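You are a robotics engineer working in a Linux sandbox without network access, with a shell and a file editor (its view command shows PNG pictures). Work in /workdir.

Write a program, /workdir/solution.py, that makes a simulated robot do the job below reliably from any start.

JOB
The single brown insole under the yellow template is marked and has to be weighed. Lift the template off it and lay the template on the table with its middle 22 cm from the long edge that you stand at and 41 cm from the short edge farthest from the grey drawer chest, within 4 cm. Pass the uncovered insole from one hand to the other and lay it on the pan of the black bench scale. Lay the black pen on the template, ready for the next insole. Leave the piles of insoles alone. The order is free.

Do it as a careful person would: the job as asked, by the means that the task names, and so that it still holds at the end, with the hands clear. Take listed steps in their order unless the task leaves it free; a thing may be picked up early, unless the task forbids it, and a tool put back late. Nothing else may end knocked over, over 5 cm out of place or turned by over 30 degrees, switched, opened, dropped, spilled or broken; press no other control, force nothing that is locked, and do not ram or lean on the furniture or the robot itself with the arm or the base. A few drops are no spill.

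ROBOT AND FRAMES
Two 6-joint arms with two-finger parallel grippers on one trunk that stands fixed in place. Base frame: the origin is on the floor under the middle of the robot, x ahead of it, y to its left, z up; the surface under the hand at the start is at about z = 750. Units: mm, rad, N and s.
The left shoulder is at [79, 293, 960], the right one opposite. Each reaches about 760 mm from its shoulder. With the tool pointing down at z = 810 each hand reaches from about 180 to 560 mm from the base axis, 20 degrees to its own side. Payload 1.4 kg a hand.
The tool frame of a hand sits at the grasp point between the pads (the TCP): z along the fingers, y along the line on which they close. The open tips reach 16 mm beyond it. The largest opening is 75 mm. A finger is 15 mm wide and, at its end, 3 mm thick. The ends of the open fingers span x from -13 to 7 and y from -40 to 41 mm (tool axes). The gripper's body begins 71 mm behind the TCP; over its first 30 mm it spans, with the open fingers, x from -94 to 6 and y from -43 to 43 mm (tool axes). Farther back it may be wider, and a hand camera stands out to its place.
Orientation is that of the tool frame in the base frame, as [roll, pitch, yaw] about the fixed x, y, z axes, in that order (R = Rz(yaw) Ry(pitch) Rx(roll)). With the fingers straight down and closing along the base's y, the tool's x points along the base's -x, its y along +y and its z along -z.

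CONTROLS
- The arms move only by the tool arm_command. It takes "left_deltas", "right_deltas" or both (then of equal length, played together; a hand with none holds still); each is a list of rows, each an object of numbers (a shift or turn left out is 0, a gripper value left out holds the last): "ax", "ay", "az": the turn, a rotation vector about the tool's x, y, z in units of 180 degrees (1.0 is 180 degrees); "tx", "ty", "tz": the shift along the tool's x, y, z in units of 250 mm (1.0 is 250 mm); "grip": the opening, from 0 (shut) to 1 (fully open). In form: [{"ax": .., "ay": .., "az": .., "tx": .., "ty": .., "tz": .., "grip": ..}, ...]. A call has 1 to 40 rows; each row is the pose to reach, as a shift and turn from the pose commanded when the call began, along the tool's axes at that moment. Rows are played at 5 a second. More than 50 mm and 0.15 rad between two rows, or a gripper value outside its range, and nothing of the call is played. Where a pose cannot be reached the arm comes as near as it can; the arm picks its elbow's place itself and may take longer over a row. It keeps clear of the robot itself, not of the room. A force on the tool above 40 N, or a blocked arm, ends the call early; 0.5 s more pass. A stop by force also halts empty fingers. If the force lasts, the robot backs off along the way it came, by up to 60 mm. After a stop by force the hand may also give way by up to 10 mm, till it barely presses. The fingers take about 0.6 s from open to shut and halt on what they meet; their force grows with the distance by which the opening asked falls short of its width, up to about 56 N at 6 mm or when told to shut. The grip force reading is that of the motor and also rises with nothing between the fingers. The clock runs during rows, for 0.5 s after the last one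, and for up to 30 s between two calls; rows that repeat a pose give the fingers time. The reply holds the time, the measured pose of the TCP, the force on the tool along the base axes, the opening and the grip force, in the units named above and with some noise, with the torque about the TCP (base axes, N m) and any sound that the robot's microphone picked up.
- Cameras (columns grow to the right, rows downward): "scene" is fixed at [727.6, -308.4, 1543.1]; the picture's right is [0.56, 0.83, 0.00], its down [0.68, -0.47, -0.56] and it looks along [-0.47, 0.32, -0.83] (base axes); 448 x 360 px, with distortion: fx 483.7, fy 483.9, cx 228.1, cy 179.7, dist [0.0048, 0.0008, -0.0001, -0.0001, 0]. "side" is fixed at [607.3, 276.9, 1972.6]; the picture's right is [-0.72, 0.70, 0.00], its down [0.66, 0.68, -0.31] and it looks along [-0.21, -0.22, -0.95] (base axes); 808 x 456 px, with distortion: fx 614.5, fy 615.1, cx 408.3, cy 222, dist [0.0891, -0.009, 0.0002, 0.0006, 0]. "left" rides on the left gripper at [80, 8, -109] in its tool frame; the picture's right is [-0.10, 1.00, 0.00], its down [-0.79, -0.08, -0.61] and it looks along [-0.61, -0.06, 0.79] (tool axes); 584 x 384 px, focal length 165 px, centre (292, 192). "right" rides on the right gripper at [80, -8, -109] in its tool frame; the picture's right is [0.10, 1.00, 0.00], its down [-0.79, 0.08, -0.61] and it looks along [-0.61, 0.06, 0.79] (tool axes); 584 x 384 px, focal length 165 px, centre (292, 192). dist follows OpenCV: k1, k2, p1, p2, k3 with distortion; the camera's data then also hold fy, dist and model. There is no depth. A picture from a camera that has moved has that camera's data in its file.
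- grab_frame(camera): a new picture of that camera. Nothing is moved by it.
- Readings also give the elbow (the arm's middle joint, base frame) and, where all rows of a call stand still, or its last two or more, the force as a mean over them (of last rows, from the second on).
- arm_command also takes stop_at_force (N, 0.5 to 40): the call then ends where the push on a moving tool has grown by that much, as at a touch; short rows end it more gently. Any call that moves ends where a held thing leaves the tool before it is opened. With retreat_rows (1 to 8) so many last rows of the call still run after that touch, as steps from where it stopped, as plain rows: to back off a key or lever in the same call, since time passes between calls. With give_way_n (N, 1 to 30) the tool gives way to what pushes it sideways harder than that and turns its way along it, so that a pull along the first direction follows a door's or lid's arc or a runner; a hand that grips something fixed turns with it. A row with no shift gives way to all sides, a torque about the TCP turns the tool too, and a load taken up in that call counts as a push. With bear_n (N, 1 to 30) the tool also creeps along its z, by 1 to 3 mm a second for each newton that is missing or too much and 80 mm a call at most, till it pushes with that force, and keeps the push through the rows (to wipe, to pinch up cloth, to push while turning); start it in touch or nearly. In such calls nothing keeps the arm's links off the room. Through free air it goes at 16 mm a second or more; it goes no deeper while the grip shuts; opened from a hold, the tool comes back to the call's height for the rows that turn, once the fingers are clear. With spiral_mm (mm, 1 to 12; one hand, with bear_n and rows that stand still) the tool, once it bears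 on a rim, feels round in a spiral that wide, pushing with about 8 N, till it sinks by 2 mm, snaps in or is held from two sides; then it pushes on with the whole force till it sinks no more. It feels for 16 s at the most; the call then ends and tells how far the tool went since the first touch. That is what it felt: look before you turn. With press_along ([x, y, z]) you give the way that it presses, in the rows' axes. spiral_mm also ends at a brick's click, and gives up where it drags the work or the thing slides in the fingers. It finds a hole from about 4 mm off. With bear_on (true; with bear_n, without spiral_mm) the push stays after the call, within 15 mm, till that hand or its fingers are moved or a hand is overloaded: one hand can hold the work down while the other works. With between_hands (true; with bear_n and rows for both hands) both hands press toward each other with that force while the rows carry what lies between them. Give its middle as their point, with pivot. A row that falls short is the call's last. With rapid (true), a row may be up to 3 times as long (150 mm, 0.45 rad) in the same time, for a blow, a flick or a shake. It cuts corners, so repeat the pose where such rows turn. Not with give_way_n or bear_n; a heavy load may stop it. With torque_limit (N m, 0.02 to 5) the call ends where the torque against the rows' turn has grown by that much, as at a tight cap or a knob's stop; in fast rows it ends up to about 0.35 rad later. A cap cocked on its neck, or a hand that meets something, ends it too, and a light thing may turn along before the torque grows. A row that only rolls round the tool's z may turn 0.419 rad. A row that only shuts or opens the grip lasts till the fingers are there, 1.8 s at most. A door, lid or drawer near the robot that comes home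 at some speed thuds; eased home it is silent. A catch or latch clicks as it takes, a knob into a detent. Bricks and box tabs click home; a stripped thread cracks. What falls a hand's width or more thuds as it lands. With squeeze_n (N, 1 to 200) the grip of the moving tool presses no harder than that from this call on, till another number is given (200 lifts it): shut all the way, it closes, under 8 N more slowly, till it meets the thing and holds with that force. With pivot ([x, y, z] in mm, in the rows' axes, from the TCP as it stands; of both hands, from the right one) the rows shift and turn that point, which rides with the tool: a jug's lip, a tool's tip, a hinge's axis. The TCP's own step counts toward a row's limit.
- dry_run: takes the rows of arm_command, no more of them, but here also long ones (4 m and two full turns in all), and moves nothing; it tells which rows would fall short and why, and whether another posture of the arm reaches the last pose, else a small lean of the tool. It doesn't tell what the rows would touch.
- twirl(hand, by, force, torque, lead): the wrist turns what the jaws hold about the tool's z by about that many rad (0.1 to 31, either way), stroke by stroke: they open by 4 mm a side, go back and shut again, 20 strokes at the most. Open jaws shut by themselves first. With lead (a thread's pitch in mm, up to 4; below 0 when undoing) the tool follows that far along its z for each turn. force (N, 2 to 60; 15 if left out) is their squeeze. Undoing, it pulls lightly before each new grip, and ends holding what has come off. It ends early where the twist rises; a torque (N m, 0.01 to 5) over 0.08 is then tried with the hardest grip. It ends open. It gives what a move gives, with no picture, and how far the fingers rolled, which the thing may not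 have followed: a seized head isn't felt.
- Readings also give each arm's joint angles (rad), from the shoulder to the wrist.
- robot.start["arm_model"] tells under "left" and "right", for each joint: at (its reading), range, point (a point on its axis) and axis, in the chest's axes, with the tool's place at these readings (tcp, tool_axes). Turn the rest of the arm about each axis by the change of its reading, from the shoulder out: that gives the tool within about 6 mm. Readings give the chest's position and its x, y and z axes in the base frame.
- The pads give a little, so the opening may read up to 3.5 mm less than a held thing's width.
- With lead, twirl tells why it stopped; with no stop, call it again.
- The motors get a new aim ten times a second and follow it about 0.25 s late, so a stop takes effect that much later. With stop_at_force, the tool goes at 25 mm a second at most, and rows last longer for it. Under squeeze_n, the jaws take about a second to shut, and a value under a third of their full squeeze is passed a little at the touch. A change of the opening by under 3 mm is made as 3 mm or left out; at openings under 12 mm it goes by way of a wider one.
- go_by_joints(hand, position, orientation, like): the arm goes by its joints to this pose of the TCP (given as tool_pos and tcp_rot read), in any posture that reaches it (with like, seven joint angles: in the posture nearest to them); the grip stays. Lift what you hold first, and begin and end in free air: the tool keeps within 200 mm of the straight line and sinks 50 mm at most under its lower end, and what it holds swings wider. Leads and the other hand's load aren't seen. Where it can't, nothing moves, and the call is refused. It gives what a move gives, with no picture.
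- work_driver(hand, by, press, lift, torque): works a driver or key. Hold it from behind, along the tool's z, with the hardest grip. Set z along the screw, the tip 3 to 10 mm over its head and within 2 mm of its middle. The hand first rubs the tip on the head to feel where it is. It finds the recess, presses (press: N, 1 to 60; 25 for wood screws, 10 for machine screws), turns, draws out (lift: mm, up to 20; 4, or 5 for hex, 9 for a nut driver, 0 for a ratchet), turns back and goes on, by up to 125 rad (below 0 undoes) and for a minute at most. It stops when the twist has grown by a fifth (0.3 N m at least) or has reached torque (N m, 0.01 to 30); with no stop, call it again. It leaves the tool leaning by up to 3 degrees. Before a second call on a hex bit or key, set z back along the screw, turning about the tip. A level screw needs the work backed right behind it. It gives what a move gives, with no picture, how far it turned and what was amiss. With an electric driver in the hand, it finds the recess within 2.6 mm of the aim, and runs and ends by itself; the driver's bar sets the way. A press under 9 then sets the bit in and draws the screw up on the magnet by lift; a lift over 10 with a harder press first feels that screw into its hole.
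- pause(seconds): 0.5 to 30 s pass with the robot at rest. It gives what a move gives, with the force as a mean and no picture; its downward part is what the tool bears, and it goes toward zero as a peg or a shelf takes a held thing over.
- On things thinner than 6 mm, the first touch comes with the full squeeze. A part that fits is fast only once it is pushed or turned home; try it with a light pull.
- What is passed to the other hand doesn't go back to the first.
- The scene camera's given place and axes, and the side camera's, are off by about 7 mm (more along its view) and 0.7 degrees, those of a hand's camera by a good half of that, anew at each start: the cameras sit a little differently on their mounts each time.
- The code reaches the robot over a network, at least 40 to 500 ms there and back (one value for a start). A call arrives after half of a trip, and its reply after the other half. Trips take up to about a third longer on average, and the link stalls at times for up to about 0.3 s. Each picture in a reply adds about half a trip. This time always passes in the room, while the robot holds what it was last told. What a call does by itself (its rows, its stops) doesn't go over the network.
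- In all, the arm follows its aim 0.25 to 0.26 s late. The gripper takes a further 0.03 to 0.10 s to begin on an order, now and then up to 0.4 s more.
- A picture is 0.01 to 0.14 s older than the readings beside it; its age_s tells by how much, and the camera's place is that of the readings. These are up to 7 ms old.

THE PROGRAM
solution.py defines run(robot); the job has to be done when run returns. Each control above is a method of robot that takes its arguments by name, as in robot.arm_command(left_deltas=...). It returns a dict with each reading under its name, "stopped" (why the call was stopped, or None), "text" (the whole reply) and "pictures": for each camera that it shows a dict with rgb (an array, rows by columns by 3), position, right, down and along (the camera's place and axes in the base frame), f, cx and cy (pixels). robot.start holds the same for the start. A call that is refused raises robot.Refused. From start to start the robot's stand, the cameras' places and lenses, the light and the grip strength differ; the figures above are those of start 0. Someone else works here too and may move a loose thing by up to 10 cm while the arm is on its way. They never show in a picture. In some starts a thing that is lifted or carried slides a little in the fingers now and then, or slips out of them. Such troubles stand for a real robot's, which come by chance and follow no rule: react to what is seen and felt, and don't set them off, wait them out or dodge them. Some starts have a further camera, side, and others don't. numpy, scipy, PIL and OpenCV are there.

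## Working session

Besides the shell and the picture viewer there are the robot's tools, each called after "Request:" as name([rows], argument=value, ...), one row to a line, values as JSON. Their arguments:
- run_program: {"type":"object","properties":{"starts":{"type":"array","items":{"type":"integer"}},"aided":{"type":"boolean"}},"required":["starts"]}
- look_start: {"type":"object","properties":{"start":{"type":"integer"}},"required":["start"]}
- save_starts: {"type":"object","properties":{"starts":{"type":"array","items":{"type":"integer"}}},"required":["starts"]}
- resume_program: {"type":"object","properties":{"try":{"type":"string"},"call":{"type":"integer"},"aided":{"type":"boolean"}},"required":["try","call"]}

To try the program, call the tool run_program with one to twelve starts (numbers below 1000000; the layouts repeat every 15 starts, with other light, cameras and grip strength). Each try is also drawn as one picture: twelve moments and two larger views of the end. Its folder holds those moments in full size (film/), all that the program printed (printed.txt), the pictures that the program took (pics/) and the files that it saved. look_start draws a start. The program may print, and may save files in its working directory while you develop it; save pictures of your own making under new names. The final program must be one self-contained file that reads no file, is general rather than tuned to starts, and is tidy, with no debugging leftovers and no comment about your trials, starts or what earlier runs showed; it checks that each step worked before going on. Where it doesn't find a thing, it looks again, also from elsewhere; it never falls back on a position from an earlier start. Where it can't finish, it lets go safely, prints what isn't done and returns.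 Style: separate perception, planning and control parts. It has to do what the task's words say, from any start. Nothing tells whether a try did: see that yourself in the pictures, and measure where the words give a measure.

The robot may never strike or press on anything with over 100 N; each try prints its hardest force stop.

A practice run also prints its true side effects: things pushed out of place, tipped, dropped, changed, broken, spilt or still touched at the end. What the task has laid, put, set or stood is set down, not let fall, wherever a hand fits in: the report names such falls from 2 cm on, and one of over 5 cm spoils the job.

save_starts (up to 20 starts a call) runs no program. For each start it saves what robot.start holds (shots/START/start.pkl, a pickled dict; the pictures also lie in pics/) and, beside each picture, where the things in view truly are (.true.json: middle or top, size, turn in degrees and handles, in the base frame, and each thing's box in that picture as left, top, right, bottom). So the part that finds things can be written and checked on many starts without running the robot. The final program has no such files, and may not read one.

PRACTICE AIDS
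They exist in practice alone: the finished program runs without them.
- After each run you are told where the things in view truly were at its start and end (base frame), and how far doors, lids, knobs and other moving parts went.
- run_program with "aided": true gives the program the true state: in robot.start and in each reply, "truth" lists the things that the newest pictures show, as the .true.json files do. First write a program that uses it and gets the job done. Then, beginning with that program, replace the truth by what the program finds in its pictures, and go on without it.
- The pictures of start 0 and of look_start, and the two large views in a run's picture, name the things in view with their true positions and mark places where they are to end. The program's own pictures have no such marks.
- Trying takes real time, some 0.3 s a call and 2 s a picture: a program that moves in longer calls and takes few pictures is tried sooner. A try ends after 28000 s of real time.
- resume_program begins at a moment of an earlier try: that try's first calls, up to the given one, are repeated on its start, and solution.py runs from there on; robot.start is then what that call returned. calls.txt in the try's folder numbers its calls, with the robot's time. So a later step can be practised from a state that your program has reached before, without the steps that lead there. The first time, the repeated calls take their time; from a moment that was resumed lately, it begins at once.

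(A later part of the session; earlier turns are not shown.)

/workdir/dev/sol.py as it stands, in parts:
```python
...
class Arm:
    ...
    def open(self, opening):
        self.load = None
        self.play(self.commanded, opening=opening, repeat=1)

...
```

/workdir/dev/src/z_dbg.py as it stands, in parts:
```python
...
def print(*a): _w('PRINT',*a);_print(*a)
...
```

Request:
run_program(starts=[0,2,4], aided=true)

```text
start 0: the program ran to its end; ended at 217 s after 221 calls; force stops 0; side effects: none; picture: runs/036_start0/film.png
truly, at the start (base frame, mm): left marking template middle [501.0, 98.0, 759.0], turned -45.0 degrees; table marking spot top [481.0, -85.0, 750.0], turned -135.0 degrees; right insole middle [510.0, 99.0, 756.0], turned -45.0 degrees; bench scale pan top [380.0, -225.0, 768.0], turned -135.0 degrees; pen middle [305.0, -11.0, 755.0], turned -108.0 degrees; bench scale tare button middle [268.0, -190.0, 769.0], slid to -0.0 (shut 0.0, open 2.0); left insole middle [611.0, 197.0, 791.0], turned -45.0 degrees; left insole middle [608.0, 202.0, 785.0], turned -45.0 degrees; bench scale middle [368.0, -212.0, 759.0], turned -135.0 degrees; left insole middle [619.0, 214.0, 780.0], turned -47.0 degrees; left insole middle [624.0, 230.0, 774.0], turned -49.0 degrees; left insole middle [629.0, 243.0, 767.0], turned -51.0 degrees; left insole middle [633.0, 253.0, 761.0], turned -51.0 degrees; left insole middle [636.0, 262.0, 755.0], turned -52.0 degrees; paper slip middle [541.0, -272.0, 751.0], its own corners [[532.0, -228.0, 750.0], [497.0, -264.0, 750.0], [549.0, -316.0, 750.0], [585.0, -281.0, 750.0]], 100% lying open; marked left insole middle [273.0, -479.0, 805.0], turned 136.0 degrees
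truly, at the end (base frame, mm): left marking template middle [473.0, -45.0, 755.0], turned -45.0 degrees; table marking spot top [481.0, -85.0, 750.0], turned -135.0 degrees; right insole middle [372.0, -227.0, 773.0], turned -134.0 degrees; bench scale pan top [380.0, -225.0, 768.0], turned -135.0 degrees; pen middle [485.0, -55.0, 764.0], turned -44.0 degrees; marked left insole middle [275.0, -495.0, 824.0], turned 131.0 degrees; marked left insole middle [273.0, -489.0, 818.0], turned 132.0 degrees; marked left insole middle [279.0, -492.0, 812.0], turned 132.0 degrees; marked left insole middle [273.0, -479.0, 805.0], turned 136.0 degrees; marked left insole middle [285.0, -487.0, 799.0], turned 135.0 degrees; marked left insole middle [283.0, -482.0, 793.0], turned 136.0 degrees; marked left insole middle [292.0, -486.0, 787.0], turned 138.0 degrees; marked left insole middle [300.0, -485.0, 781.0], turned 138.0 degrees; marked left insole middle [294.0, -482.0, 775.0], turned 136.0 degrees; marked left insole middle [288.0, -467.0, 768.0], turned 137.0 degrees; marked left insole middle [300.0, -476.0, 761.0], turned 142.0 degrees
truly, parts that move: bench scale tare button slides from 0 (shut) to 2 (open) mm: -0 at the start, -0 to -0 on the way, -0 at the end
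Done: laying the template at its place on the table
Done: passing the insole from hand to hand onto the scale
Done: laying the pen on the template

start 2: the program ran to its end; ended at 702 s after 447 calls; force stops 0; side effects: none; picture: runs/036_start2/film.png
truly, at the start (base frame, mm): left marking template middle [608.0, 63.0, 759.0], turned -45.0 degrees; table marking spot top [587.0, -120.0, 750.0], turned -135.0 degrees; right insole middle [616.0, 64.0, 756.0], turned -45.0 degrees; bench scale pan top [486.0, -260.0, 768.0], turned -135.0 degrees; pen middle [412.0, -47.0, 755.0], turned -108.0 degrees; bench scale tare button middle [374.0, -226.0, 769.0], slid to -0.0 (shut 0.0, open 2.0); bench scale middle [474.0, -247.0, 759.0], turned -135.0 degrees; marked left insole middle [379.0, -514.0, 805.0], turned 136.0 degrees; marked left insole middle [379.0, -524.0, 818.0], turned 132.0 degrees; marked left insole middle [394.0, -502.0, 768.0], turned 137.0 degrees; marked left insole middle [389.0, -517.0, 793.0], turned 136.0 degrees; marked left insole middle [381.0, -531.0, 824.0], turned 131.0 degrees; marked left insole middle [385.0, -528.0, 812.0], turned 132.0 degrees; marked left insole middle [391.0, -522.0, 799.0], turned 135.0 degrees; marked left insole middle [398.0, -521.0, 787.0], turned 138.0 degrees; marked left insole middle [400.0, -517.0, 775.0], turned 136.0 degrees
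truly, at the end (base frame, mm): left marking template middle [589.0, -88.0, 755.0], turned -47.0 degrees; table marking spot top [587.0, -120.0, 750.0], turned -135.0 degrees; right insole middle [476.0, -264.0, 773.0], turned -137.0 degrees; bench scale pan top [486.0, -260.0, 768.0], turned -135.0 degrees; pen middle [544.0, -159.0, 755.0], turned 129.0 degrees; marked left insole middle [381.0, -531.0, 824.0], turned 131.0 degrees; marked left insole middle [379.0, -524.0, 818.0], turned 132.0 degrees; marked left insole middle [379.0, -514.0, 805.0], turned 136.0 degrees; marked left insole middle [385.0, -528.0, 812.0], turned 132.0 degrees; marked left insole middle [391.0, -522.0, 799.0], turned 135.0 degrees; marked left insole middle [389.0, -517.0, 793.0], turned 136.0 degrees; marked left insole middle [398.0, -521.0, 787.0], turned 138.0 degrees; marked left insole middle [394.0, -502.0, 768.0], turned 137.0 degrees; marked left insole middle [406.0, -520.0, 781.0], turned 138.0 degrees; marked left insole middle [400.0, -517.0, 775.0], turned 136.0 degrees; bench scale tare button middle [374.0, -226.0, 769.0], slid to -0.0 (shut 0.0, open 2.0)
truly, parts that move: bench scale tare button slides from 0 (shut) to 2 (open) mm: -0 at the start, -0 to -0 on the way, -0 at the end
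Setback in laying the pen on the template: the pen does not lie on the template.
Setback in laying the pen on the template: it is out of reach.
Setback in laying the pen on the template: the pen is not to be seen.
Setback in laying the pen on the template: the pen has moved.
Setback in laying the pen on the template: the pen is not to be seen.
Setback in laying the pen on the template: the pen is not to be seen.
Setback in laying the pen on the template: the pen is not to be seen.
Setback in laying the pen on the template: the pen is not to be seen.
Done: laying the template at its place on the table
Done: passing the insole from hand to hand onto the scale
NOT done: laying the pen on the template

start 4: the program ran to its end; ended at 296 s after 205 calls; force stops 0; side effects: none; picture: runs/036_start4/film.png
truly, at the start (base frame, mm): left marking template middle [572.0, 98.0, 759.0], turned -45.0 degrees; table marking spot top [552.0, -85.0, 750.0], turned -135.0 degrees; right insole middle [580.0, 99.0, 756.0], turned -45.0 degrees; bench scale pan top [451.0, -225.0, 768.0], turned -135.0 degrees; pen middle [376.0, -11.0, 755.0], turned -108.0 degrees; bench scale tare button middle [339.0, -190.0, 769.0], slid to -0.0 (shut 0.0, open 2.0); bench scale middle [438.0, -212.0, 759.0], turned -135.0 degrees; paper slip middle [612.0, -272.0, 751.0], its own corners [[603.0, -228.0, 750.0], [568.0, -264.0, 750.0], [620.0, -316.0, 750.0], [655.0, -281.0, 750.0]], 100% lying open; marked left insole middle [344.0, -479.0, 805.0], turned 136.0 degrees; wedge insole middle [706.0, -194.0, 812.0], turned -147.0 degrees; wedge insole middle [713.0, -206.0, 835.0], turned -148.0 degrees; marked left insole middle [359.0, -467.0, 768.0], turned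 137.0 degrees; wedge insole middle [702.0, -182.0, 790.0], turned -145.0 degrees; marked left insole middle [344.0, -489.0, 818.0], turned 132.0 degrees; wedge insole middle [715.0, -217.0, 842.0], turned -148.0 degrees; wedge insole middle [713.0, -209.0, 828.0], turned -145.0 degrees
truly, at the end (base frame, mm): left marking template middle [541.0, -54.0, 755.0], turned -45.0 degrees; table marking spot top [552.0, -85.0, 750.0], turned -135.0 degrees; right insole middle [451.0, -228.0, 773.0], turned -134.0 degrees; bench scale pan top [451.0, -225.0, 768.0], turned -135.0 degrees; pen middle [556.0, -66.0, 764.0], turned -45.0 degrees; marked left insole middle [346.0, -495.0, 824.0], turned 131.0 degrees; marked left insole middle [344.0, -489.0, 818.0], turned 132.0 degrees; marked left insole middle [344.0, -479.0, 805.0], turned 136.0 degrees; marked left insole middle [349.0, -492.0, 812.0], turned 132.0 degrees; marked left insole middle [356.0, -487.0, 799.0], turned 135.0 degrees; marked left insole middle [354.0, -482.0, 793.0], turned 136.0 degrees; marked left insole middle [362.0, -486.0, 787.0], turned 138.0 degrees; marked left insole middle [370.0, -485.0, 781.0], turned 138.0 degrees; marked left insole middle [359.0, -467.0, 768.0], turned 137.0 degrees; marked left insole middle [365.0, -482.0, 775.0], turned 136.0 degrees; marked left insole middle [371.0, -476.0, 761.0], turned 142.0 degrees
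truly, parts that move: bench scale tare button slides from 0 (shut) to 2 (open) mm: -0 at the start, -0 to -0 on the way, -0 at the end
Done: laying the template at its place on the table
Done: passing the insole from hand to hand onto the scale
Done: laying the pen on the template
```

```bash
cd /workdir/dev; grep -n "LOOS\|PRINT\|== set_down\|== check_p\| load " ../runs/036_start2/trace.txt | cut -c1-130; python3 - <<'E'
L=open('/workdir/runs/036_start2/trace.txt').read().split('\n')
i=[k for k,l in enumerate(L) if 'pen does not lie' in l][0]
print('\n'.join(l[:150] for l in L[i-42:i+12]))
E
```

```text
74:  45.3  load template [-21.5   2.    2.4] [0.5 0.1 0.3] 34.1 32.3
77:  49.7 LOOSENED ('template', '')
82:  53.0  load template [-21.5   1.5   2.2] [-0.1 -0.7 -0.1] 34.1 33.5
83:  53.0 == set_down
166: 129.2  load insole [-85.6  -0.2  -0.2] [ 3.4  2.3 -2.3] 44.2 12.4
171: 134.8 LOOSENED ('insole', 'left')
176: 138.3  load insole [-82.9   0.   -1.1] [ 1.5 -0.5 -0.1] 43.1 14.5
179: 139.9  load insole [-84.4   0.4  -0.5] [ 1.3 -0.6 -0. ] 43.1 14.5
205: 169.0  load insole [-10.7  -1.1  -4.8] [ 1.6 -1.6  0.6] 47.5 20.8
208: 174.0 LOOSENED ('insole', 'right')
218: 181.4  load insole [-10.7  -1.1  -4.8] [ 1.6 -1.6  0.6] 50.2 14.1
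219: 181.4 == set_down
300: 259.2  load pen [ -5.    1.3 -11. ] [ 0.5  0.5 -1. ] 8.6 37.3
303: 263.6 LOOSENED ('pen', '')
308: 268.9  load pen [ -3.5   1.3 -11.9] [ 0.5 -0.9 -1. ] 8.6 37.2
311: 268.9 == set_down
334: 296.9 == check_pen
342: 305.6 PRINT Setback in laying the pen on the template: the pen does not lie on the template.
410: 358.4 PRINT Setback in laying the pen on the template: it is out of reach.
475: 416.9 PRINT Setback in laying the pen on the template: the pen is not to be seen.
507: 443.9 PRINT Setback in laying the pen on the template: the pen has moved.
577: 515.3 PRINT Setback in laying the pen on the template: the pen is not to be seen.
637: 568.6 PRINT Setback in laying the pen on the template: the pen is not to be seen.
703: 624.7 PRINT Setback in laying the pen on the template: the pen is not to be seen.
770: 688.2 PRINT Setback in laying the pen on the template: the pen is not to be seen.
787: 701.9 PRINT Done: laying the template at its place on the table
788: 701.9 PRINT Done: passing the insole from hand to hand onto the scale
789: 701.9 PRINT NOT done: laying the pen on the template
 259.2  load pen [ -5.    1.3 -11. ] [ 0.5  0.5 -1. ] 8.6 37.3
 261.9     mv r [410.4 -50.7 784.2] err [-2.9 -1.3 -6.4] F [ 0.   0.2 -2.6] o 8.6 37.9   
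 263.6     mv r [410.5 -50.6 784.4] err [-2.8 -1.2 -6.2] F [ 0.1  0.1 -2.6] o 8.6 37.6   
 263.6 LOOSENED ('pen', '')
 263.6 == carry
 267.8     mv r [601.3 -97.4 793.8] err [0.5 3.9 4.3] F [6.6 3.  0.9] o 8.6 38.0   
 268.9     mv r [ 599.2 -101.8  786.6] err [1.9 4.8 7.6] F [8.1 4.8 0.5] o 8.6 37.2   
 268.9   fit 48 pen 0.89 w1.00 [594.2 -99.9 796.7] [ -0.1   1.6 150.4]
 268.9  load pen [ -3.5   1.3 -11.9] [ 0.5 -0.9 -1. ] 8.6 37.2
 268.9   search 48 template 0.48 [576.2 -92.9] -45;
 268.9   fit 48 template 0.89 w1.00 [584.5 -96.6 748.7] [ -3.1   0.6 -45.5]
 268.9 == set_down
 270.9     mv r [ 595.2 -109.2  759.4] err [2.6 1.9 7.2] F [-4.5 -1.3  1. ] o 8.6 37.8   
 271.9     mv r [ 594.5 -107.8  755.8] err [2.6 0.3 3.3] F [5.  2.4 0.9] o 8.6 38.0   
 273.0     mv r [ 594.  -106.2  755.8] err [ 2.1  0.1 -0.7] F [ 3.6  1.5 -0.3] o 8.6 38.1   
 274.1     mv r [ 593.9 -106.7  755.8] err [ 1.4 -0.5 -4.6] F [ 6.9  3.  -1.7] o 8.6 37.9   
 275.2     mv r [ 590.9 -107.8  755.1] err [-2.  -2.1 -9.2] F [ 4.6  3.5 -2.9] o 8.6 37.7   
 276.4     mv r [ 590.7 -107.5  754.9] err [-2.2 -1.8 -6.9] F [ 7.2  4.7 -1.9] o 8.6 37.4   
 277.7     mv r [ 592.  -108.2  755.1] err [-1.  -2.6 -4.2] F [10.4  6.4 -1.5] o 8.6 37.7   
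 278.7     mv r [ 591.5 -107.1  754.5] err [-1.5 -1.5 -2.3] F [1.2 1.9 0.4] o 8.6 38.1   
 279.7     mv r [ 592.  -107.6  754.4] err [-1.  -2.   0.1] F [-3.4 -1.9  1.7] o 8.6 37.4   
 280.8     mv r [ 593.2 -106.2  755.2] err [ 0.  -0.7  3.4] F [7.3 4.7 0.5] o 8.6 37.6   
 281.9     mv r [ 594.4 -106.   754.8] err [ 1.2 -0.5  5.5] F [4.2 1.9 1.3] o 8.6 38.3   
 282.9     mv r [ 596.  -105.2  755. ] err [2.7 0.3 8.2] F [1.6 1.1 3.2] o 8.6 37.9   
 284.0     mv r [ 595.9 -105.1  754.8] err [ 2.6  0.4 10.5] F [1.6 1.3 2.1] o 8.6 37.7   
 285.2     mv r [ 597.  -104.1  755.4] err [ 3.6  1.3 13.5] F [5.6 2.5 4.5] o 8.6 37.3   
 286.3     mv r [ 598.3 -103.9  755. ] err [ 4.8  1.5 15.6] F [-1.8 -1.7  5.3] o 8.6 38.1   
 287.3     mv r [ 598.4 -103.8  754.8] err [ 4.9  1.6 17.9] F [-2.1 -1.2  5. ] o 8.6 38.2   
 288.4     mv r [ 599.  -103.5  755. ] err [ 5.4  1.9 20.6] F [-2.7 -1.5  4.5] o 8.6 37.7   
 289.4     mv r [ 599.5 -102.9  754.8] err [ 5.9  2.4 22.9] F [-1.3 -1.1  6.5] o 8.6 37.6   
 289.4 touch True [ 599.5 -102.9  754.8]
 290.4     mv r [ 599.5 -102.8  754.7] err [ 5.9  2.5 18.8] F [-0.5  0.4  3.9] o 8.6 37.7   
 292.0     mv r [ 599.6 -102.9  751.2] err [ 6.   2.4 15.3] F [-0.8  0.6  3.3] o 37.6 0.1   
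 294.1     mv r [ 597.8 -103.   811.2] err [-1.5  0.  -9.9] F [11.9  6.  -1.3] o 37.6 0.0   
 296.9 == check_pen
 298.2     mv r [ 598.4 -102.9  852.4] err [ 0.4  0.7 -7.6] F [12.7  7.   0.3] o 37.6 0.2   
 301.7     mv r [ 268.4 -378.6  975.7] err [-1.4  1.4 -4.4] F [-0.5  0.  -1.7] o 74.6 0.0   
 305.6     mv l [546.5 -53.  880.1] err [0.3 4.3 5.1] F [ 1.9 -2.9  1.5] o 74.8 0.0   
 305.6   mount 0.78 [4.6 1.5 0.4]
 305.6   search 49 template 0.77 [586.5 -94.6] -45; 0.47 [ 660.5 -174.6] 132;
 305.6   fit 49 template 0.95 w1.00 [588.1 -96.4 752.6] [ -2.1  -3.2 -46.1]
 305.6   search 49 pen
 305.6 PRINT Setback in laying the pen on the template: the pen does not lie on the template.
 305.6 == recover
 305.6 == pick
 308.0     mv l [550.8 -70.6 880.2] err [1.3 1.9 5.1] F [0.8 0.2 1.5] o 74.8 0.0   
 308.0   mount 0.59 [4.9 1.8 0.6]
 308.0   search 50 pen 0.33 [482.8 -90.2] 126;
 308.0   fit 50 pen 0.71 w1.00 [ 493.1 -110.7  727.2] [ -0.1  -0.4 125.6]
 310.4     mv l [463.  -63.2 866.9] err [ 2.   2.6 -8.1] F [-5.6  4.3 -1.4] o 74.8 0.0   
 310.4   mount 0.69 [4.7 1.6 0.5]
 310.4   search 51 pen 0.33 [481.1 -86.7] 126;
 310.4   fit 51 pen 0.21 w1.00 [484.3 -91.  741.8] [ -0.   -0.  124.4]
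 310.4   fit 51 pen 0.19 w1.00 [475.5 -80.2 736.2] [ -0.    0.4 124.4]
```

View /workdir/runs/036_start2/film.png

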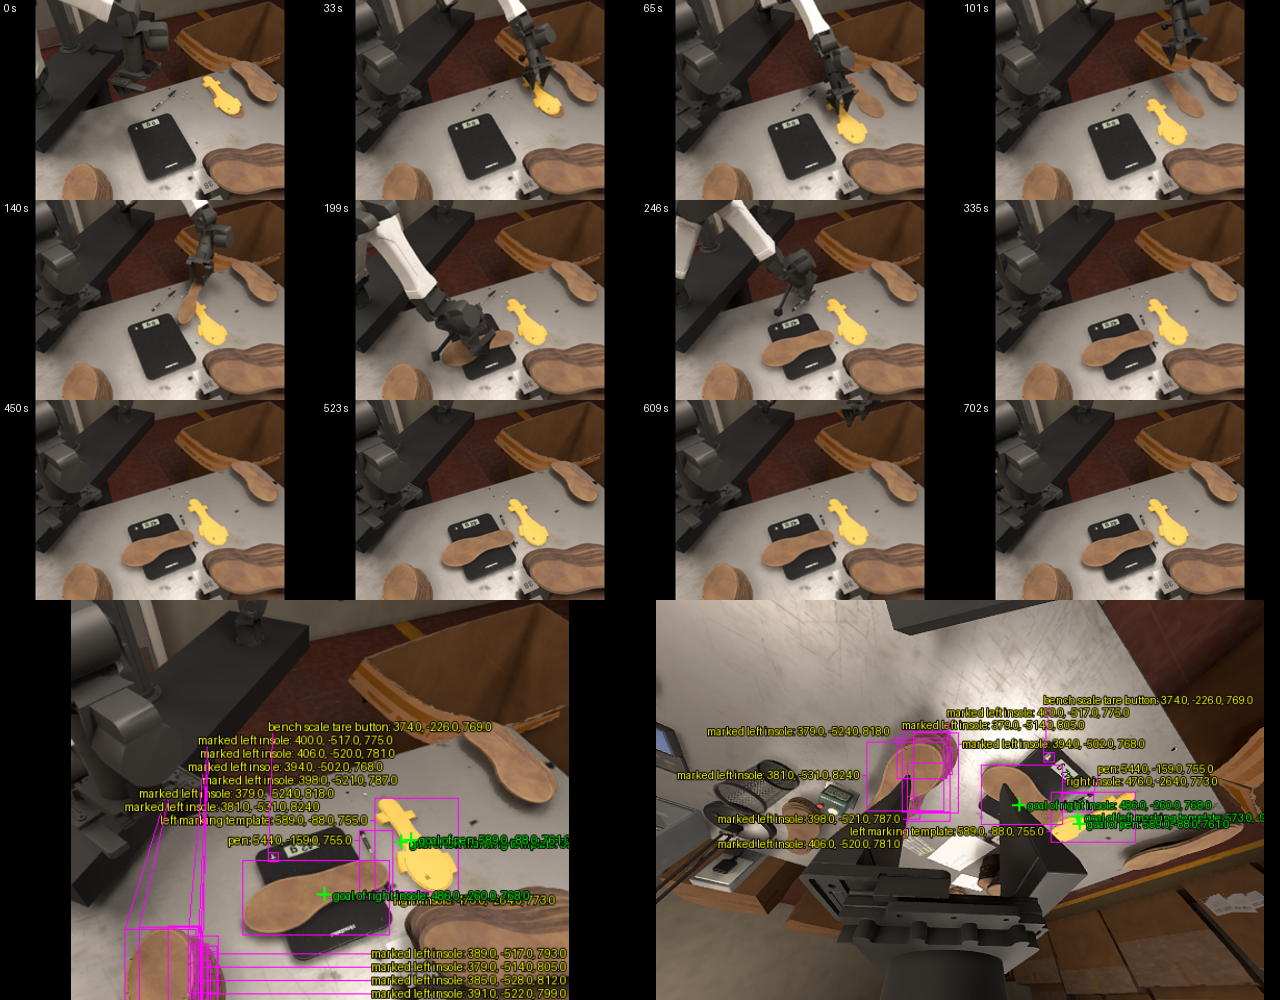

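```bash
cd /workdir/dev/src; wc -l *.py; cat a_head.py
```

```text
   90 a_head.py
  517 b_perc.py
   10 build.py
  233 c_plan.py
  173 d_ctrl.py
  414 e_job.py
    5 ed.py
   19 x_drop.py
   21 x_oor.py
   10 x_slide.py
   19 x_swing.py
   29 x_under.py
   46 z_dbg.py
 1586 total
"""Uncover the marked insole, pass it from hand to hand onto the scale, and lay the pen on the template.

Lengths are in mm. A pose is a 4 x 4 matrix, in the base frame unless said otherwise. Headings,
yaws and tilts are in degrees, rotation vectors in rad.
"""
from contextlib import suppress
from copy import copy
from dataclasses import dataclass, replace
from itertools import product
from typing import Callable

import cv2
import numpy as np
from numpy.linalg import inv, norm
from scipy.spatial.transform import Rotation

TABLE_Z = 750.0
FROM_LONG_EDGE = 220.0      # where the template's middle belongs
FROM_SHORT_EDGE = 410.0
PAN_Z = TABLE_Z + 18.0
PAN_OFFSET = 18.0           # from the scale's middle to the pan's, away from the display


class Setback(Exception):
    """A step did not work; it may be tried again."""


class OutOfReach(Setback):
    """No arm gets to the pose."""


# ======================================================================================
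# Geometry
# ======================================================================================

def rot(vector):
    return cv2.Rodrigues(np.asarray(vector, float))[0]


def rotvec(matrix):
    return Rotation.from_matrix(matrix).as_rotvec()


def pose(position=(0, 0, 0), rotation=np.eye(3)):
    result = np.eye(4)
    result[:3, :3], result[:3, 3] = rotation, position
    return result


def flat_pose(xy, z, yaw):
    return pose([xy[0], xy[1], z], rot([0, 0, np.radians(yaw)]))


def raised(frame, height):
    return pose([0, 0, height]) @ frame


def apply(frame, points):
    return np.asarray(points) @ frame[:3, :3].T + frame[:3, 3]


def direction(yaw):
    return np.array([np.cos(np.radians(yaw)), np.sin(np.radians(yaw))])


def bearing(vector):
    return np.degrees(np.arctan2(vector[1], vector[0]))


def yaw_of(frame):
    return bearing(frame[:2, 0])


def levelled(frame):
    return flat_pose(frame[:2, 3], frame[2, 3], yaw_of(frame))


def angle_between(one, other):
    return np.degrees(norm(rotvec(one[:3, :3] @ other[:3, :3].T)))


def distance(one, other):
    return norm(one[:3, 3] - other[:3, 3])


def apart(one, other):
    """Horizontal distance between two poses."""
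    return norm(one[:2, 3] - other[:2, 3])
```

```bash
cd /workdir/dev/src; cat b_perc.py
```

```text
# ======================================================================================
# Perception: pictures and colours
# ======================================================================================

def sample(image, pixels):
    pixels = pixels.astype(np.float32)
    return cv2.remap(image, pixels[..., 0], pixels[..., 1], cv2.INTER_LINEAR,
                     borderMode=cv2.BORDER_REPLICATE)


def balanced(rgb):
    """The picture without its colour cast and at a set exposure, taking the steel table for pale grey."""
    rgb = rgb.astype(np.float32)
    pixels = cv2.blur(rgb, (3, 3))[::3, ::3].reshape(-1, 3) + 1
    pale = pixels[pixels.min(1) >= np.percentile(pixels.min(1), 70)]
    tints, cast = pale / pale.mean(1, keepdims=True), np.ones(3)
    for tolerance in (0.3, 0.15, 0.08, 0.05):
        alike = (norm(tints - cast, axis=1) < tolerance) & (pale.max(1) < 250)
        if alike.sum() > 20:
            cast = np.median(tints[alike], axis=0)
    gain = np.clip(150 / np.median(pale), 0.75, 1.5)
    return (gain * np.where(rgb.min(-1, keepdims=True) > 250, rgb, rgb / cast)).astype(np.float32)


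class View:
    """A picture with its camera's pose and lens; `free` marks the pixels that show the room."""

    def __init__(self, picture):
        self.rgb = balanced(picture["rgb"])
        axes = np.array([picture["right"], picture["down"], picture["along"]]).T
        self.camera = pose(picture["position"], Rotation.from_matrix(axes).as_matrix())
        self.focal = np.array([picture["f"], picture.get("fy", picture["f"])])
        self.centre = np.array([picture["cx"], picture["cy"]]) - 0.5
        self.radial = picture.get("dist", (0.0, 0.0))[:2]
        self.free = np.zeros(self.rgb.shape[:2], np.float32)
        self.free[3:-3, 3:-3] = 1

    def within(self, frame):
        """The same view, with `frame` in the place of the base frame."""
        other = copy(self)
        other.camera = inv(frame) @ self.camera
        return other

    def project(self, points, frame=np.eye(4)):
        """Pixels of points given in `frame`; those behind the camera fall outside the picture."""
        local = apply(inv(self.camera) @ frame, points)
        ray = local[..., :2] / np.maximum(local[..., 2:], 1e-3)
        square = np.minimum((ray * ray).sum(-1, keepdims=True), 1.5)
        ray = ray * (1 + self.radial[0] * square + self.radial[1] * square ** 2)
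        return np.clip(ray * self.focal + self.centre, -3000, 3000)

    def from_above(self, centre, half, z, step):
        """A square of the plane at height z as seen from above (columns along x, rows along y):
        its colours, which of them are in view, and the points they belong to."""
        offsets = step * np.arange(-int(half / step), int(half / step) + 1)
        xy = np.stack(np.meshgrid(centre[0] + offsets, centre[1] + offsets), -1)
        pixels = self.project(np.dstack([xy, np.full(xy.shape[:2], z)]))
        return sample(self.rgb, pixels), sample(self.free, pixels) > 0.5, xy


def disc(size):
    return cv2.getStructuringElement(cv2.MORPH_ELLIPSE, (size, size))


def yellowness(rgb):
    r, g, b = np.moveaxis(rgb, -1, 0)
    return np.clip(((g - b) - 0.75 * (r - g)) / (r + g + b + 150) / 0.12, 0, 1.2)


def warmth(rgb):
    return np.clip((rgb[..., 0] - rgb[..., 2]) / (rgb[..., 0] + rgb[..., 2] + 60) / 0.2, 0, 1.2)


def redness(rgb):
    """High on the floor and on cardboard, low on all that lies on the table."""
    red, green = np.moveaxis(cv2.blur(rgb, (3, 3)), -1, 0)[:2]
    return np.clip(((red - green) / (red + green + 10) - 0.135) / 0.05, 0, 1)


def brownness(rgb):
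    return warmth(rgb) * np.clip(1.3 - 1.6 * yellowness(rgb), 0, 1)


def brown_patch(rgb):
    return np.minimum(1.6 * brownness(rgb), 1) * (1 - redness(rgb))


def darkness(rgb):
    return -np.log(rgb.max(-1) + 20)


def black_patch(rgb):
    """Colourless and much darker than the table near by."""
    shade = rgb.max(-1)
    near = cv2.blur(cv2.dilate(cv2.medianBlur(shade, 5), disc(15)), (9, 9))
    return np.clip((0.85 - shade / np.maximum(near, 90)) / 0.4, 0, 1) * (1 - np.minimum(2 * warmth(rgb), 1))


def black_streak(rgb):
    """Thin, dark, and with table or template on both sides."""
    shade = rgb.max(-1)
    level = cv2.morphologyEx(shade, cv2.MORPH_CLOSE, disc(13))
    ground = cv2.medianBlur(np.clip(rgb, 0, 255).astype(np.uint8), 15).astype(np.float32)
    contrast = np.clip((1 - shade / (level + 1)) / 0.5, 0, 1)
    return contrast * np.clip((ground.max(-1) - 55) / 30, 0, 1) * np.clip(1.5 - 3 * brownness(ground), 0, 1)


# ======================================================================================
# Perception: the things' shapes
# ======================================================================================

class Outline:
    """A flat thing, as counter-clockwise rings of corners in its own frame. A corner is
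    (x, y, top z, bottom z), with a fifth number where its bottom stands out in y."""

    SPACING = 4.0

    def __init__(self, *rings):
        rings = [np.array([(*corner, 0)[:5] for corner in ring], float) for ring in rings]
        self.tops = [ring[:, :3] for ring in rings]
        self.bottoms = [np.c_[ring[:, 0], ring[:, 1] + ring[:, 4], ring[:, 3]] for ring in rings]
        self.radius = max(norm(top[:, :2], axis=1).max() for top in self.tops)
        samples = []
        for top, bottom in zip(self.tops, self.bottoms):
            for this in range(len(top)):
                side = top[this] - top[this - 1]
                count = round(norm(side[:2]) / self.SPACING)
                for back in (np.arange(count) + 0.5) / max(count, 1):
                    samples.append((top[this] - back * side,
                                    bottom[this] - back * (bottom[this] - bottom[this - 1]),
                                    side / norm(side)))
        self.upper, self.lower, self.tangent = np.moveaxis(np.array(samples), 1, 0)

    def silhouette(self, view, frame):
        """The rim as the view shows it: points, their pixels, outward normals and weights."""
        eye = apply(inv(frame), view.camera[:3, 3])
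        flank_seen = (np.cross(self.tangent, self.upper - self.lower) * (eye - self.upper)).sum(1) > 0
        points = np.where(flank_seen[:, None], self.lower, self.upper)
        pixels = view.project(points, frame)
        along = view.project(points + self.tangent, frame) - pixels
        length = norm(along, axis=1) + 1e-9
        normals = np.c_[-along[:, 1], along[:, 0]] / length[:, None]
        body = np.zeros(view.free.shape, np.uint8)
        for top, bottom in zip(self.tops, self.bottoms):
            a, b = (np.round(16 * view.project(ring, frame)).astype(np.int32) for ring in (top, bottom))
            cv2.fillPoly(body, [a], 255, shift=4)
            for flank in np.stack([a, np.roll(a, -1, 0), np.roll(b, -1, 0), b], 1):
                cv2.fillConvexPoly(body, flank, 255, shift=4)
        seen = (sample(view.free, pixels[None])[0] > 0.5) & (sample(body, (pixels + 2 * normals)[None])[0] < 128)
        return points[seen], pixels[seen], normals[seen], np.minimum(length[seen] * self.SPACING / 3, 1)

    def kernel(self, yaw, step, band, solid, width):
        """A filter that weighs the inside (all of it if solid, else a band) against a band outside."""
        half = int((self.radius + band) / step) + 2
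        mask = np.zeros((2 * half + 1, 2 * half + 1), np.uint8)
        for top in self.tops:
            corners = apply(flat_pose((0, 0), 0, yaw), top * [1, width, 1])[:, :2] / step + half
            cv2.fillPoly(mask, [np.round(16 * corners).astype(np.int32)], 1, shift=4)
        brush = disc(2 * round(band / step) + 1)
        inside = mask if solid else mask - cv2.erode(mask, brush)
        outside = cv2.dilate(mask, brush) - mask
        return (inside / inside.sum() - outside / outside.sum()).astype(np.float32)


def rounded_rectangle(length, width, radius):
    return [(*(np.sign(direction(45 + quarter)) * [length / 2 - radius, width / 2 - radius]
               + radius * direction(quarter + part)), 0, 0)
            for quarter in (0, 90, 180, 270) for part in (0, 30, 60, 90)]


def rod(*sections):
    """The ring of a round bar along x, from its (x, radius) sections."""
    def half(sections, sign):
        x, radius = sections[-1]
        return [(x, sign * radius, 0.1, -0.1) for x, radius in sections] + [(x, 0, radius, -radius)]

    return half(sections, -1) + half(sections[::-1], 1)


@dataclass(frozen=True, eq=False)
class Thing:
    name: str
    outline: Outline
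    rest: float                 # height of its origin over what it lies on
    patch: Callable             # 1 on the thing and 0 round it, in a view from above
    rim: Callable               # falls off at its rim, in any picture
    band: float = 10.0
    solid: bool = True
    slender: bool = False       # too thin for a picture to tell how it leans
    least_match: float = 0.4    # of a search, to be worth a closer look
    least_fit: float = 0.7      # of a fit, to be believed


# The template and the insole have their x from heel to toe, the pen from tip to button.
TEMPLATE = Thing("template", Outline([
@@TPL@@
]), rest=8.0, patch=lambda rgb: np.minimum(1.5 * yellowness(rgb), 1), rim=yellowness)

INSOLE = Thing("insole", Outline([
@@INS@@
]), rest=6.0, patch=brown_patch, rim=brownness, least_fit=0.65)

UNCOVERED = replace(INSOLE, rim=warmth)     # the insole's rim while the template lies on it
HELD_INSOLE = replace(INSOLE, least_match=0.3, least_fit=0.55)     # squashed, and partly hidden
INSOLE_UNDER_TEMPLATE = pose([6, 7, -4])
TEMPLATE_ON_INSOLE = pose([0, 0, 9], rot([np.radians(2.5), 0, 0]))      # over the table
TEMPLATE_ON_TABLE = 6.0

PEN = Thing("pen", Outline(     # its black parts: cone and grip, core, button
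    rod((-71.5, 1.3), (-56, 4.5), (-50, 5), (-22, 5)), rod((30, 3), (55.5, 3)), rod((64, 4.3), (74, 4.3)),
), rest=5.0, patch=black_streak, rim=darkness, band=8.0, slender=True, least_match=0.3, least_fit=0.55)

SCALE = Thing("scale", Outline(rounded_rectangle(220, 170, 20)), rest=PAN_Z - TABLE_Z,
              patch=black_patch, rim=darkness, solid=False, least_match=0.25, least_fit=0.45)
DISPLAY = [(x, y, 0) for x in range(-90, -64, 4) for y in range(-26, 27, 4)]    # on the scale


# ======================================================================================
# Perception: finding and fitting
# ======================================================================================

WIDE_REACHES = (16, 12, 10, 8, 6, 4, 3, 2, 2)   # pixels within which a fit seeks edges, round by round
GOOD_FIT = 0.6                                  # of a thing whose place is roughly known
SURE_FIT = 0.75


@dataclass
class Sighting:
    pose: np.ndarray
    quality: float              # 0 to 1
    width: float = 1.0          # under 1 where a grip squashes the thing


def search(view, thing, centre, radius, z, width=1.0):
    """The level poses at height z, within radius of centre, that match the picture; best first."""
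    step = 2.0
    colours, seen, xy = view.from_above(centre, radius + thing.outline.radius + 2 * thing.band, z, step)
    evidence = ((thing.patch(colours) - 0.5 * (not thing.slender)) * seen).astype(np.float32)
    scores, yaws = 0.0, 0
    for yaw in range(0, 180, 3):
        kernel = thing.outline.kernel(yaw, step, thing.band, thing.solid, width)
        for turn, turned_kernel in ((0, kernel), (180, kernel[::-1, ::-1].copy())):
            match = cv2.matchTemplate(evidence, turned_kernel, cv2.TM_CCORR)
            scores, yaws = np.maximum(scores, match), np.where(match > scores, yaw + turn, yaws)
    border = len(kernel) // 2
    xy = xy[border:-border, border:-border]
    scores[norm(xy - centre, axis=2) > radius] = 0
    found = []
    while len(found) < 3 and scores.max() > thing.least_match:
        peak = np.unravel_index(scores.argmax(), scores.shape)
        found.append(Sighting(flat_pose(xy[peak], z, yaws[peak]), scores[peak], width))
        scores[norm(xy - xy[peak], axis=2) < 50] = 0
    return found


def find_steps(feature, pixels, normals, reach):
    """How far along each normal the feature falls off most, and by how much."""
    offsets = np.arange(-reach - 2, reach + 2.01, 0.5)
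    profiles = sample(feature, pixels[:, None] + offsets[None, :, None] * normals[:, None])
    step_filter = np.array([0.5, 1, 1, 0.6, 0, -0.6, -1, -1, -0.5]) / 3.1
    fall = np.lib.stride_tricks.sliding_window_view(profiles, 9, axis=1) @ step_filter
    offsets = offsets[4:-4]
    peak = np.clip(np.argmax(fall * (1 - 0.3 * (offsets / reach) ** 2), 1), 1, len(offsets) - 2)
    before, top, after = (fall[np.arange(len(fall)), peak + k] for k in (-1, 0, 1))
    between = np.clip(0.5 * (before - after) / np.minimum(before - 2 * top + after, -1e-6), -1, 1)
    return offsets[peak] + 0.5 * between, top


def adjust(misfit, values, spread, weights, softness):
    """One robust least-squares step on `values`, which are expected within `spread` of zero."""
    now = misfit(values)
    slopes = np.array([(misfit(values + 1e-3 * nudge) - now) / 1e-3 for nudge in np.diag(spread)]).T
    weights = weights / (softness ** 2 + now ** 2)
    normal = slopes.T @ (slopes * weights[:, None]) + np.eye(len(values))
    return values - spread * np.linalg.solve(normal, slopes.T @ (weights * now) + values / spread)


def nudged(frame, values):
    return pose(frame[:3, 3] + values[:3], rot(values[3:6]) @ frame[:3, :3])


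def fit(view, thing, guess, width=1.0, reaches=(14, 10, 6, 4, 3, 2, 2)):
    """The full pose near `guess` that lays the thing's rim on the edges in the picture."""
    feature = thing.rim(view.rgb)
    lean = 0.03 if thing.slender else 0.15
    spread = np.array([50, 50, 20, lean, lean, 0.5, 0.02 if width < 1 else 1e-4])
    values = np.zeros(7)

    def frame(v):
        return nudged(guess, v) @ np.diag([1, width + v[6], 1, 1])

    for reach in reaches:
        points, pixels, normals, weights = thing.outline.silhouette(view, frame(values))
        if len(points) < 12:
            return Sighting(guess, 0.0, width)
        grain = np.maximum(0.7 * view.focal[0] / norm(apply(frame(values), points) - view.camera[:3, 3], axis=1), 1)
        offsets, falls = find_steps(feature, pixels, normals * grain[:, None], reach)
        edges, clear = pixels + normals * (grain * offsets)[:, None], falls > 0.25

        def misfit(v):
            return ((view.project(points, frame(v)) - edges) * normals).sum(1) / grain

        for _ in range(4):
            values = adjust(misfit, values, spread, weights * clear, max(0.6, reach / 3))
    agreed = clear & (abs(misfit(values)) < 1.2)
    quality = weights @ agreed / max(weights.sum(), 0.2 * len(thing.outline.upper))
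    return Sighting(nudged(guess, values), quality, width + values[6])


def identify(view, thing, expected, z, known=None, radius=160.0, width=1.0):
    """The thing in a hand's view, at about height z and near its expected pose, or None.
    Where it is `known` to have been last, it may be half hidden."""
    guesses = [match.pose for match in search(view, thing, expected[:2, 3], radius, z, width)]
    too_high = 45 if thing.slender else 24      # the top of a pile is higher than that
    half_hidden = None
    for guess in guesses + [expected]:
        found = fit(view, thing, guess, width, WIDE_REACHES)
        if not -30 < found.pose[2, 3] - z < too_high:
            continue
        if found.quality > thing.least_fit:
            return found
        if found.quality > 0.47 and known is not None and apart(found.pose, known) < 20:
            half_hidden = half_hidden or found
    return half_hidden


def uprighting(view, up):
    """The turn about a view's camera that makes the direction `up` vertical."""
    eye = view.camera[:3, 3]
    return pose(eye) @ pose(rotation=rot(np.cross(up, [0, 0, 1]))) @ pose(-eye)


def level_by(view, template):
    """Turn a hand's view about its camera until the table under the sighted template lies level,
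    and return the height at which the table then lies."""
    grounds = [template @ pose([0, 0, -TEMPLATE_ON_TABLE])]
    insole = fit(view, UNCOVERED, template @ INSOLE_UNDER_TEMPLATE)
    if insole.quality > GOOD_FIT:
        grounds = [template @ inv(TEMPLATE_ON_INSOLE), insole.pose @ pose([0, 0, -INSOLE.rest])]
    turn = uprighting(view, np.mean([ground[:3, 2] for ground in grounds], axis=0))
    view.camera = turn @ view.camera
    return np.mean([(turn @ ground)[2, 3] for ground in grounds])


def pan_of(view, scale):
    """The pan's pose, with its x pointing away from the scale's pale green display."""
    def green(frame):
        return np.mean(sample(view.rgb, view.project(DISPLAY, frame)[None])[0] @ [-0.5, 1, -0.5])

    ends = (scale, scale @ flat_pose((0, 0), 0, 180))
    return levelled(max(ends, key=green) @ pose([PAN_OFFSET, 0, 0]))


def share_taken(view, taken, points, frame):
    """How many of these points, given in `frame`, the view shows in front of a marked pixel."""
    return sample(taken * view.free, view.project(points, frame)[None]).mean()


def fuller_side(plus, minus):
    """+1 or -1 for the side whose room is clearly more taken than the other's, else 0."""
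    return np.sign(plus - minus) if max(plus, minus) > max(0.1, 2 * min(plus, minus)) else 0


def cramped_finger(view, tool, opening):
    """The side, along the tool's y, where a finger has no room beside the insole: at its tip for
    the template or the scale, higher up for a pile."""
    low = (black_patch(view.rgb) > 0.6) | (yellowness(view.rgb) > 0.6)
    high = brown_patch(view.rgb) > 0.5

    def share(taken, side, lowest, highest):
        flank = np.array([(6 - rise * across, side * (opening / 2 + 8 + 0.29 * rise), 16 - rise)
                          for rise in range(0, 61, 3) for across in np.linspace(0, 1, 6)])
        heights = apply(tool, flank)[:, 2] - apply(tool, flank[0])[2]
        return share_taken(view, taken, flank[(lowest <= heights) & (heights <= highest)], tool)

    return fuller_side(*(max(share(low, side, -1, 12), share(high, side, 30, 44)) for side in (1, -1)))


def overhung_side(view, insole):
    """The side, along the insole's y, where a leaning pile reaches to it or over it."""
    piles = brown_patch(view.rgb) > 0.5
    lanes = ([(x, 52 * side, 30) for x in range(-100, 101, 5)] for side in (1, -1))
    return fuller_side(*(share_taken(view, piles, lane, insole) for lane in lanes))


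# ======================================================================================
# Perception: the table's edges
# ======================================================================================

@dataclass
class Edge:
    normal: np.ndarray          # points onto the table
    point: np.ndarray           # middle of the stretch that was seen
    length: float

    def depth(self, xy):
        """How far inside the edge a point lies."""
        return (np.asarray(xy) - self.point) @ self.normal


def table_rim(view, z=TABLE_Z):
    """Points where the steel top ends against the floor, with their inward directions."""
    colours, seen, xy = view.from_above((450, 100), 650, z, 2.0)
    smooth = cv2.blur(colours, (3, 3))
    outside = cv2.morphologyEx(((redness(colours) > 0.5) & seen).astype(np.uint8), cv2.MORPH_OPEN, disc(3))
    grey = (smooth.min(-1) > 60) & (warmth(smooth) < 0.35) & seen
    top = cv2.morphologyEx(grey.astype(np.uint8), cv2.MORPH_OPEN, disc(3))
    rim = (top > cv2.erode(top, disc(3))) & (cv2.dilate(outside, disc(11)) > 0)
    slope = cv2.GaussianBlur(top.astype(np.float32), (0, 0), 3)
    inward = np.dstack(np.gradient(slope)[::-1])[rim]
    return xy[rim], inward / (norm(inward, axis=1, keepdims=True) + 1e-9)


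def straight_edge(points, inward, yaws):
    """The longest straight stretch of rim whose inward direction has one of these yaws."""
    best = np.zeros((0, 2)), None
    for normal in map(direction, yaws):
        facing = points[inward @ normal > 0.9]
        if len(facing) > len(best[0]):
            depth = np.sort(facing @ normal)
            start = depth[np.argmax(np.searchsorted(depth, depth + 5) - np.arange(len(depth)))]
            on_line = facing[abs(facing @ normal - start - 2.5) <= 2.5]
            if len(on_line) > len(best[0]):
                best = on_line, normal
    on_line, rough = best
    if len(on_line) < 25:
        return None
    normal = np.linalg.svd(on_line - on_line.mean(0), full_matrices=False)[2][1]
    return Edge(normal * np.sign(normal @ rough), on_line.mean(0), 2.0 * len(on_line) / abs(rough).max())


def long_edge(rim):
    """The edge that the robot stands at."""
    edge = straight_edge(*rim, np.arange(-80, 81, 1.0))
    return edge if edge and edge.length > 150 and -450 < edge.depth((0, 0)) < 0 else None


def short_edge(rim, front, inner):
    """The edge at the robot's left, beyond the point `inner`; the drawer chest stands at the
    table's other end."""
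    points, inward = rim
    yaw = bearing(front.normal) - 90
    plausible = (front.depth(points) > 15) & ((inner - points) @ direction(yaw) > 60)
    edge = straight_edge(points[plausible], inward[plausible], yaw + np.arange(-6, 6.1, 1.0))
    return edge if edge and edge.length > 90 else None


# ======================================================================================
# Perception: the hand cameras
# ======================================================================================

# A finger's outline as its camera sees it, in the tool frame, with y from the finger's pad.
FINGER = np.array([(-31.3, 0.6, -17.5), (-5.1, -0.2, 13.9), (6.4, 0.7, 15.4), (4.8, 2.8, 18.6),
                   (5.5, 7.7, -11.5), (6.6, 21.1, -46.3)])
FINGER_SAMPLES = (12, 3, 1, 6, 12)
FINGER_ROOT = np.array([(6, 35, -71), (-60, 0, -60)])
GRIPPER_BODY = np.array(list(product((-94, 6), (-52, 52), (-66, -130))), float)


def nominal_mount(side):
    """The pose of a hand's camera in its tool frame, as the robot reckons with it."""
    sign = 1 if side == "left" else -1
    axes = [[-0.0975 * sign, -0.7869, -0.6093], [0.9952, -0.0771 * sign, -0.0596 * sign],
            [0, -0.6122, 0.7907]]
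    return pose([80.2, 7.85 * sign, -109.2], Rotation.from_matrix(axes).as_matrix())


def both_fingers(corners, opening):
    return [(corners + [0, opening / 2, 0]) * [1, sign, 1] for sign in (1, -1)]


def mask_gripper(view, tool, opening):
    """Take the pixels that the hand itself covers out of the view."""
    parts = both_fingers(np.vstack([FINGER, FINGER_ROOT]), opening) + [GRIPPER_BODY]
    covered = np.zeros(view.free.shape, np.uint8)
    for part in parts:
        pixels = np.round(view.project(part, tool)).astype(np.int32)
        cv2.fillPoly(covered, [cv2.convexHull(pixels) if part is GRIPPER_BODY else pixels], 1)
    view.free[cv2.dilate(covered, disc(5)) > 0] = 0


def fit_mount(view, nominal, opening):
    """Where the camera really sits on the hand, from the fingers' outline in its picture."""
    points, tangents = [], []
    for sign, corners in zip((1, -1), both_fingers(FINGER, opening)):
        for a, b, count in zip(corners, corners[1:], FINGER_SAMPLES):
            points += [a + (b - a) * (k + 0.5) / count for k in range(count)]
            tangents += [sign * (b - a) / norm(b - a)] * count
    points, tangents = np.array(points), np.array(tangents)

    def outline(values):
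        tool = view.camera @ inv(nudged(nominal, values))
        pixels = view.project(points, tool)
        along = view.project(points + 0.3 * tangents, tool) - pixels
        return pixels, np.c_[along[:, 1], -along[:, 0]] / norm(along, axis=1, keepdims=True)

    feature = darkness(view.rgb)
    smooth = cv2.GaussianBlur(feature, (0, 0), 1)
    shifts = np.array(list(product(range(-14, 15), repeat=2)), float)[:, None]
    mm_per_pixel = norm(nominal[:3, 3]) / view.focal[0]
    trials = []
    for forward in range(-15, 16, 3):
        pixels, normals = outline(np.r_[nominal[:3, 2] * forward, 0, 0, 0])
        falls = sample(smooth, pixels - 1.5 * normals + shifts) - sample(smooth, pixels + 1.5 * normals + shifts)
        scores = np.clip(falls, -0.1, 0.3).mean(1)
        trials.append((scores.max(), *(-mm_per_pixel * shifts[scores.argmax(), 0]), forward))
    values = np.r_[nominal[:3, :3] @ max(trials)[1:], 0, 0, 0]
    spread = np.array([5, 5, 5, 0.003, 0.003, 0.003])
    for reach in (4, 3, 2, 2):
        pixels, normals = outline(values)
        offsets, falls = find_steps(feature, pixels, normals, reach)
        edges = pixels + normals * offsets[:, None]
        values = adjust(lambda v: ((outline(v)[0] - edges) * normals).sum(1), values, spread,
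                        2.5 * (falls > 0.15), 0.7)
    return Sighting(nudged(nominal, values), np.mean((abs(offsets) < 0.8) & (falls > 0.15)))
```

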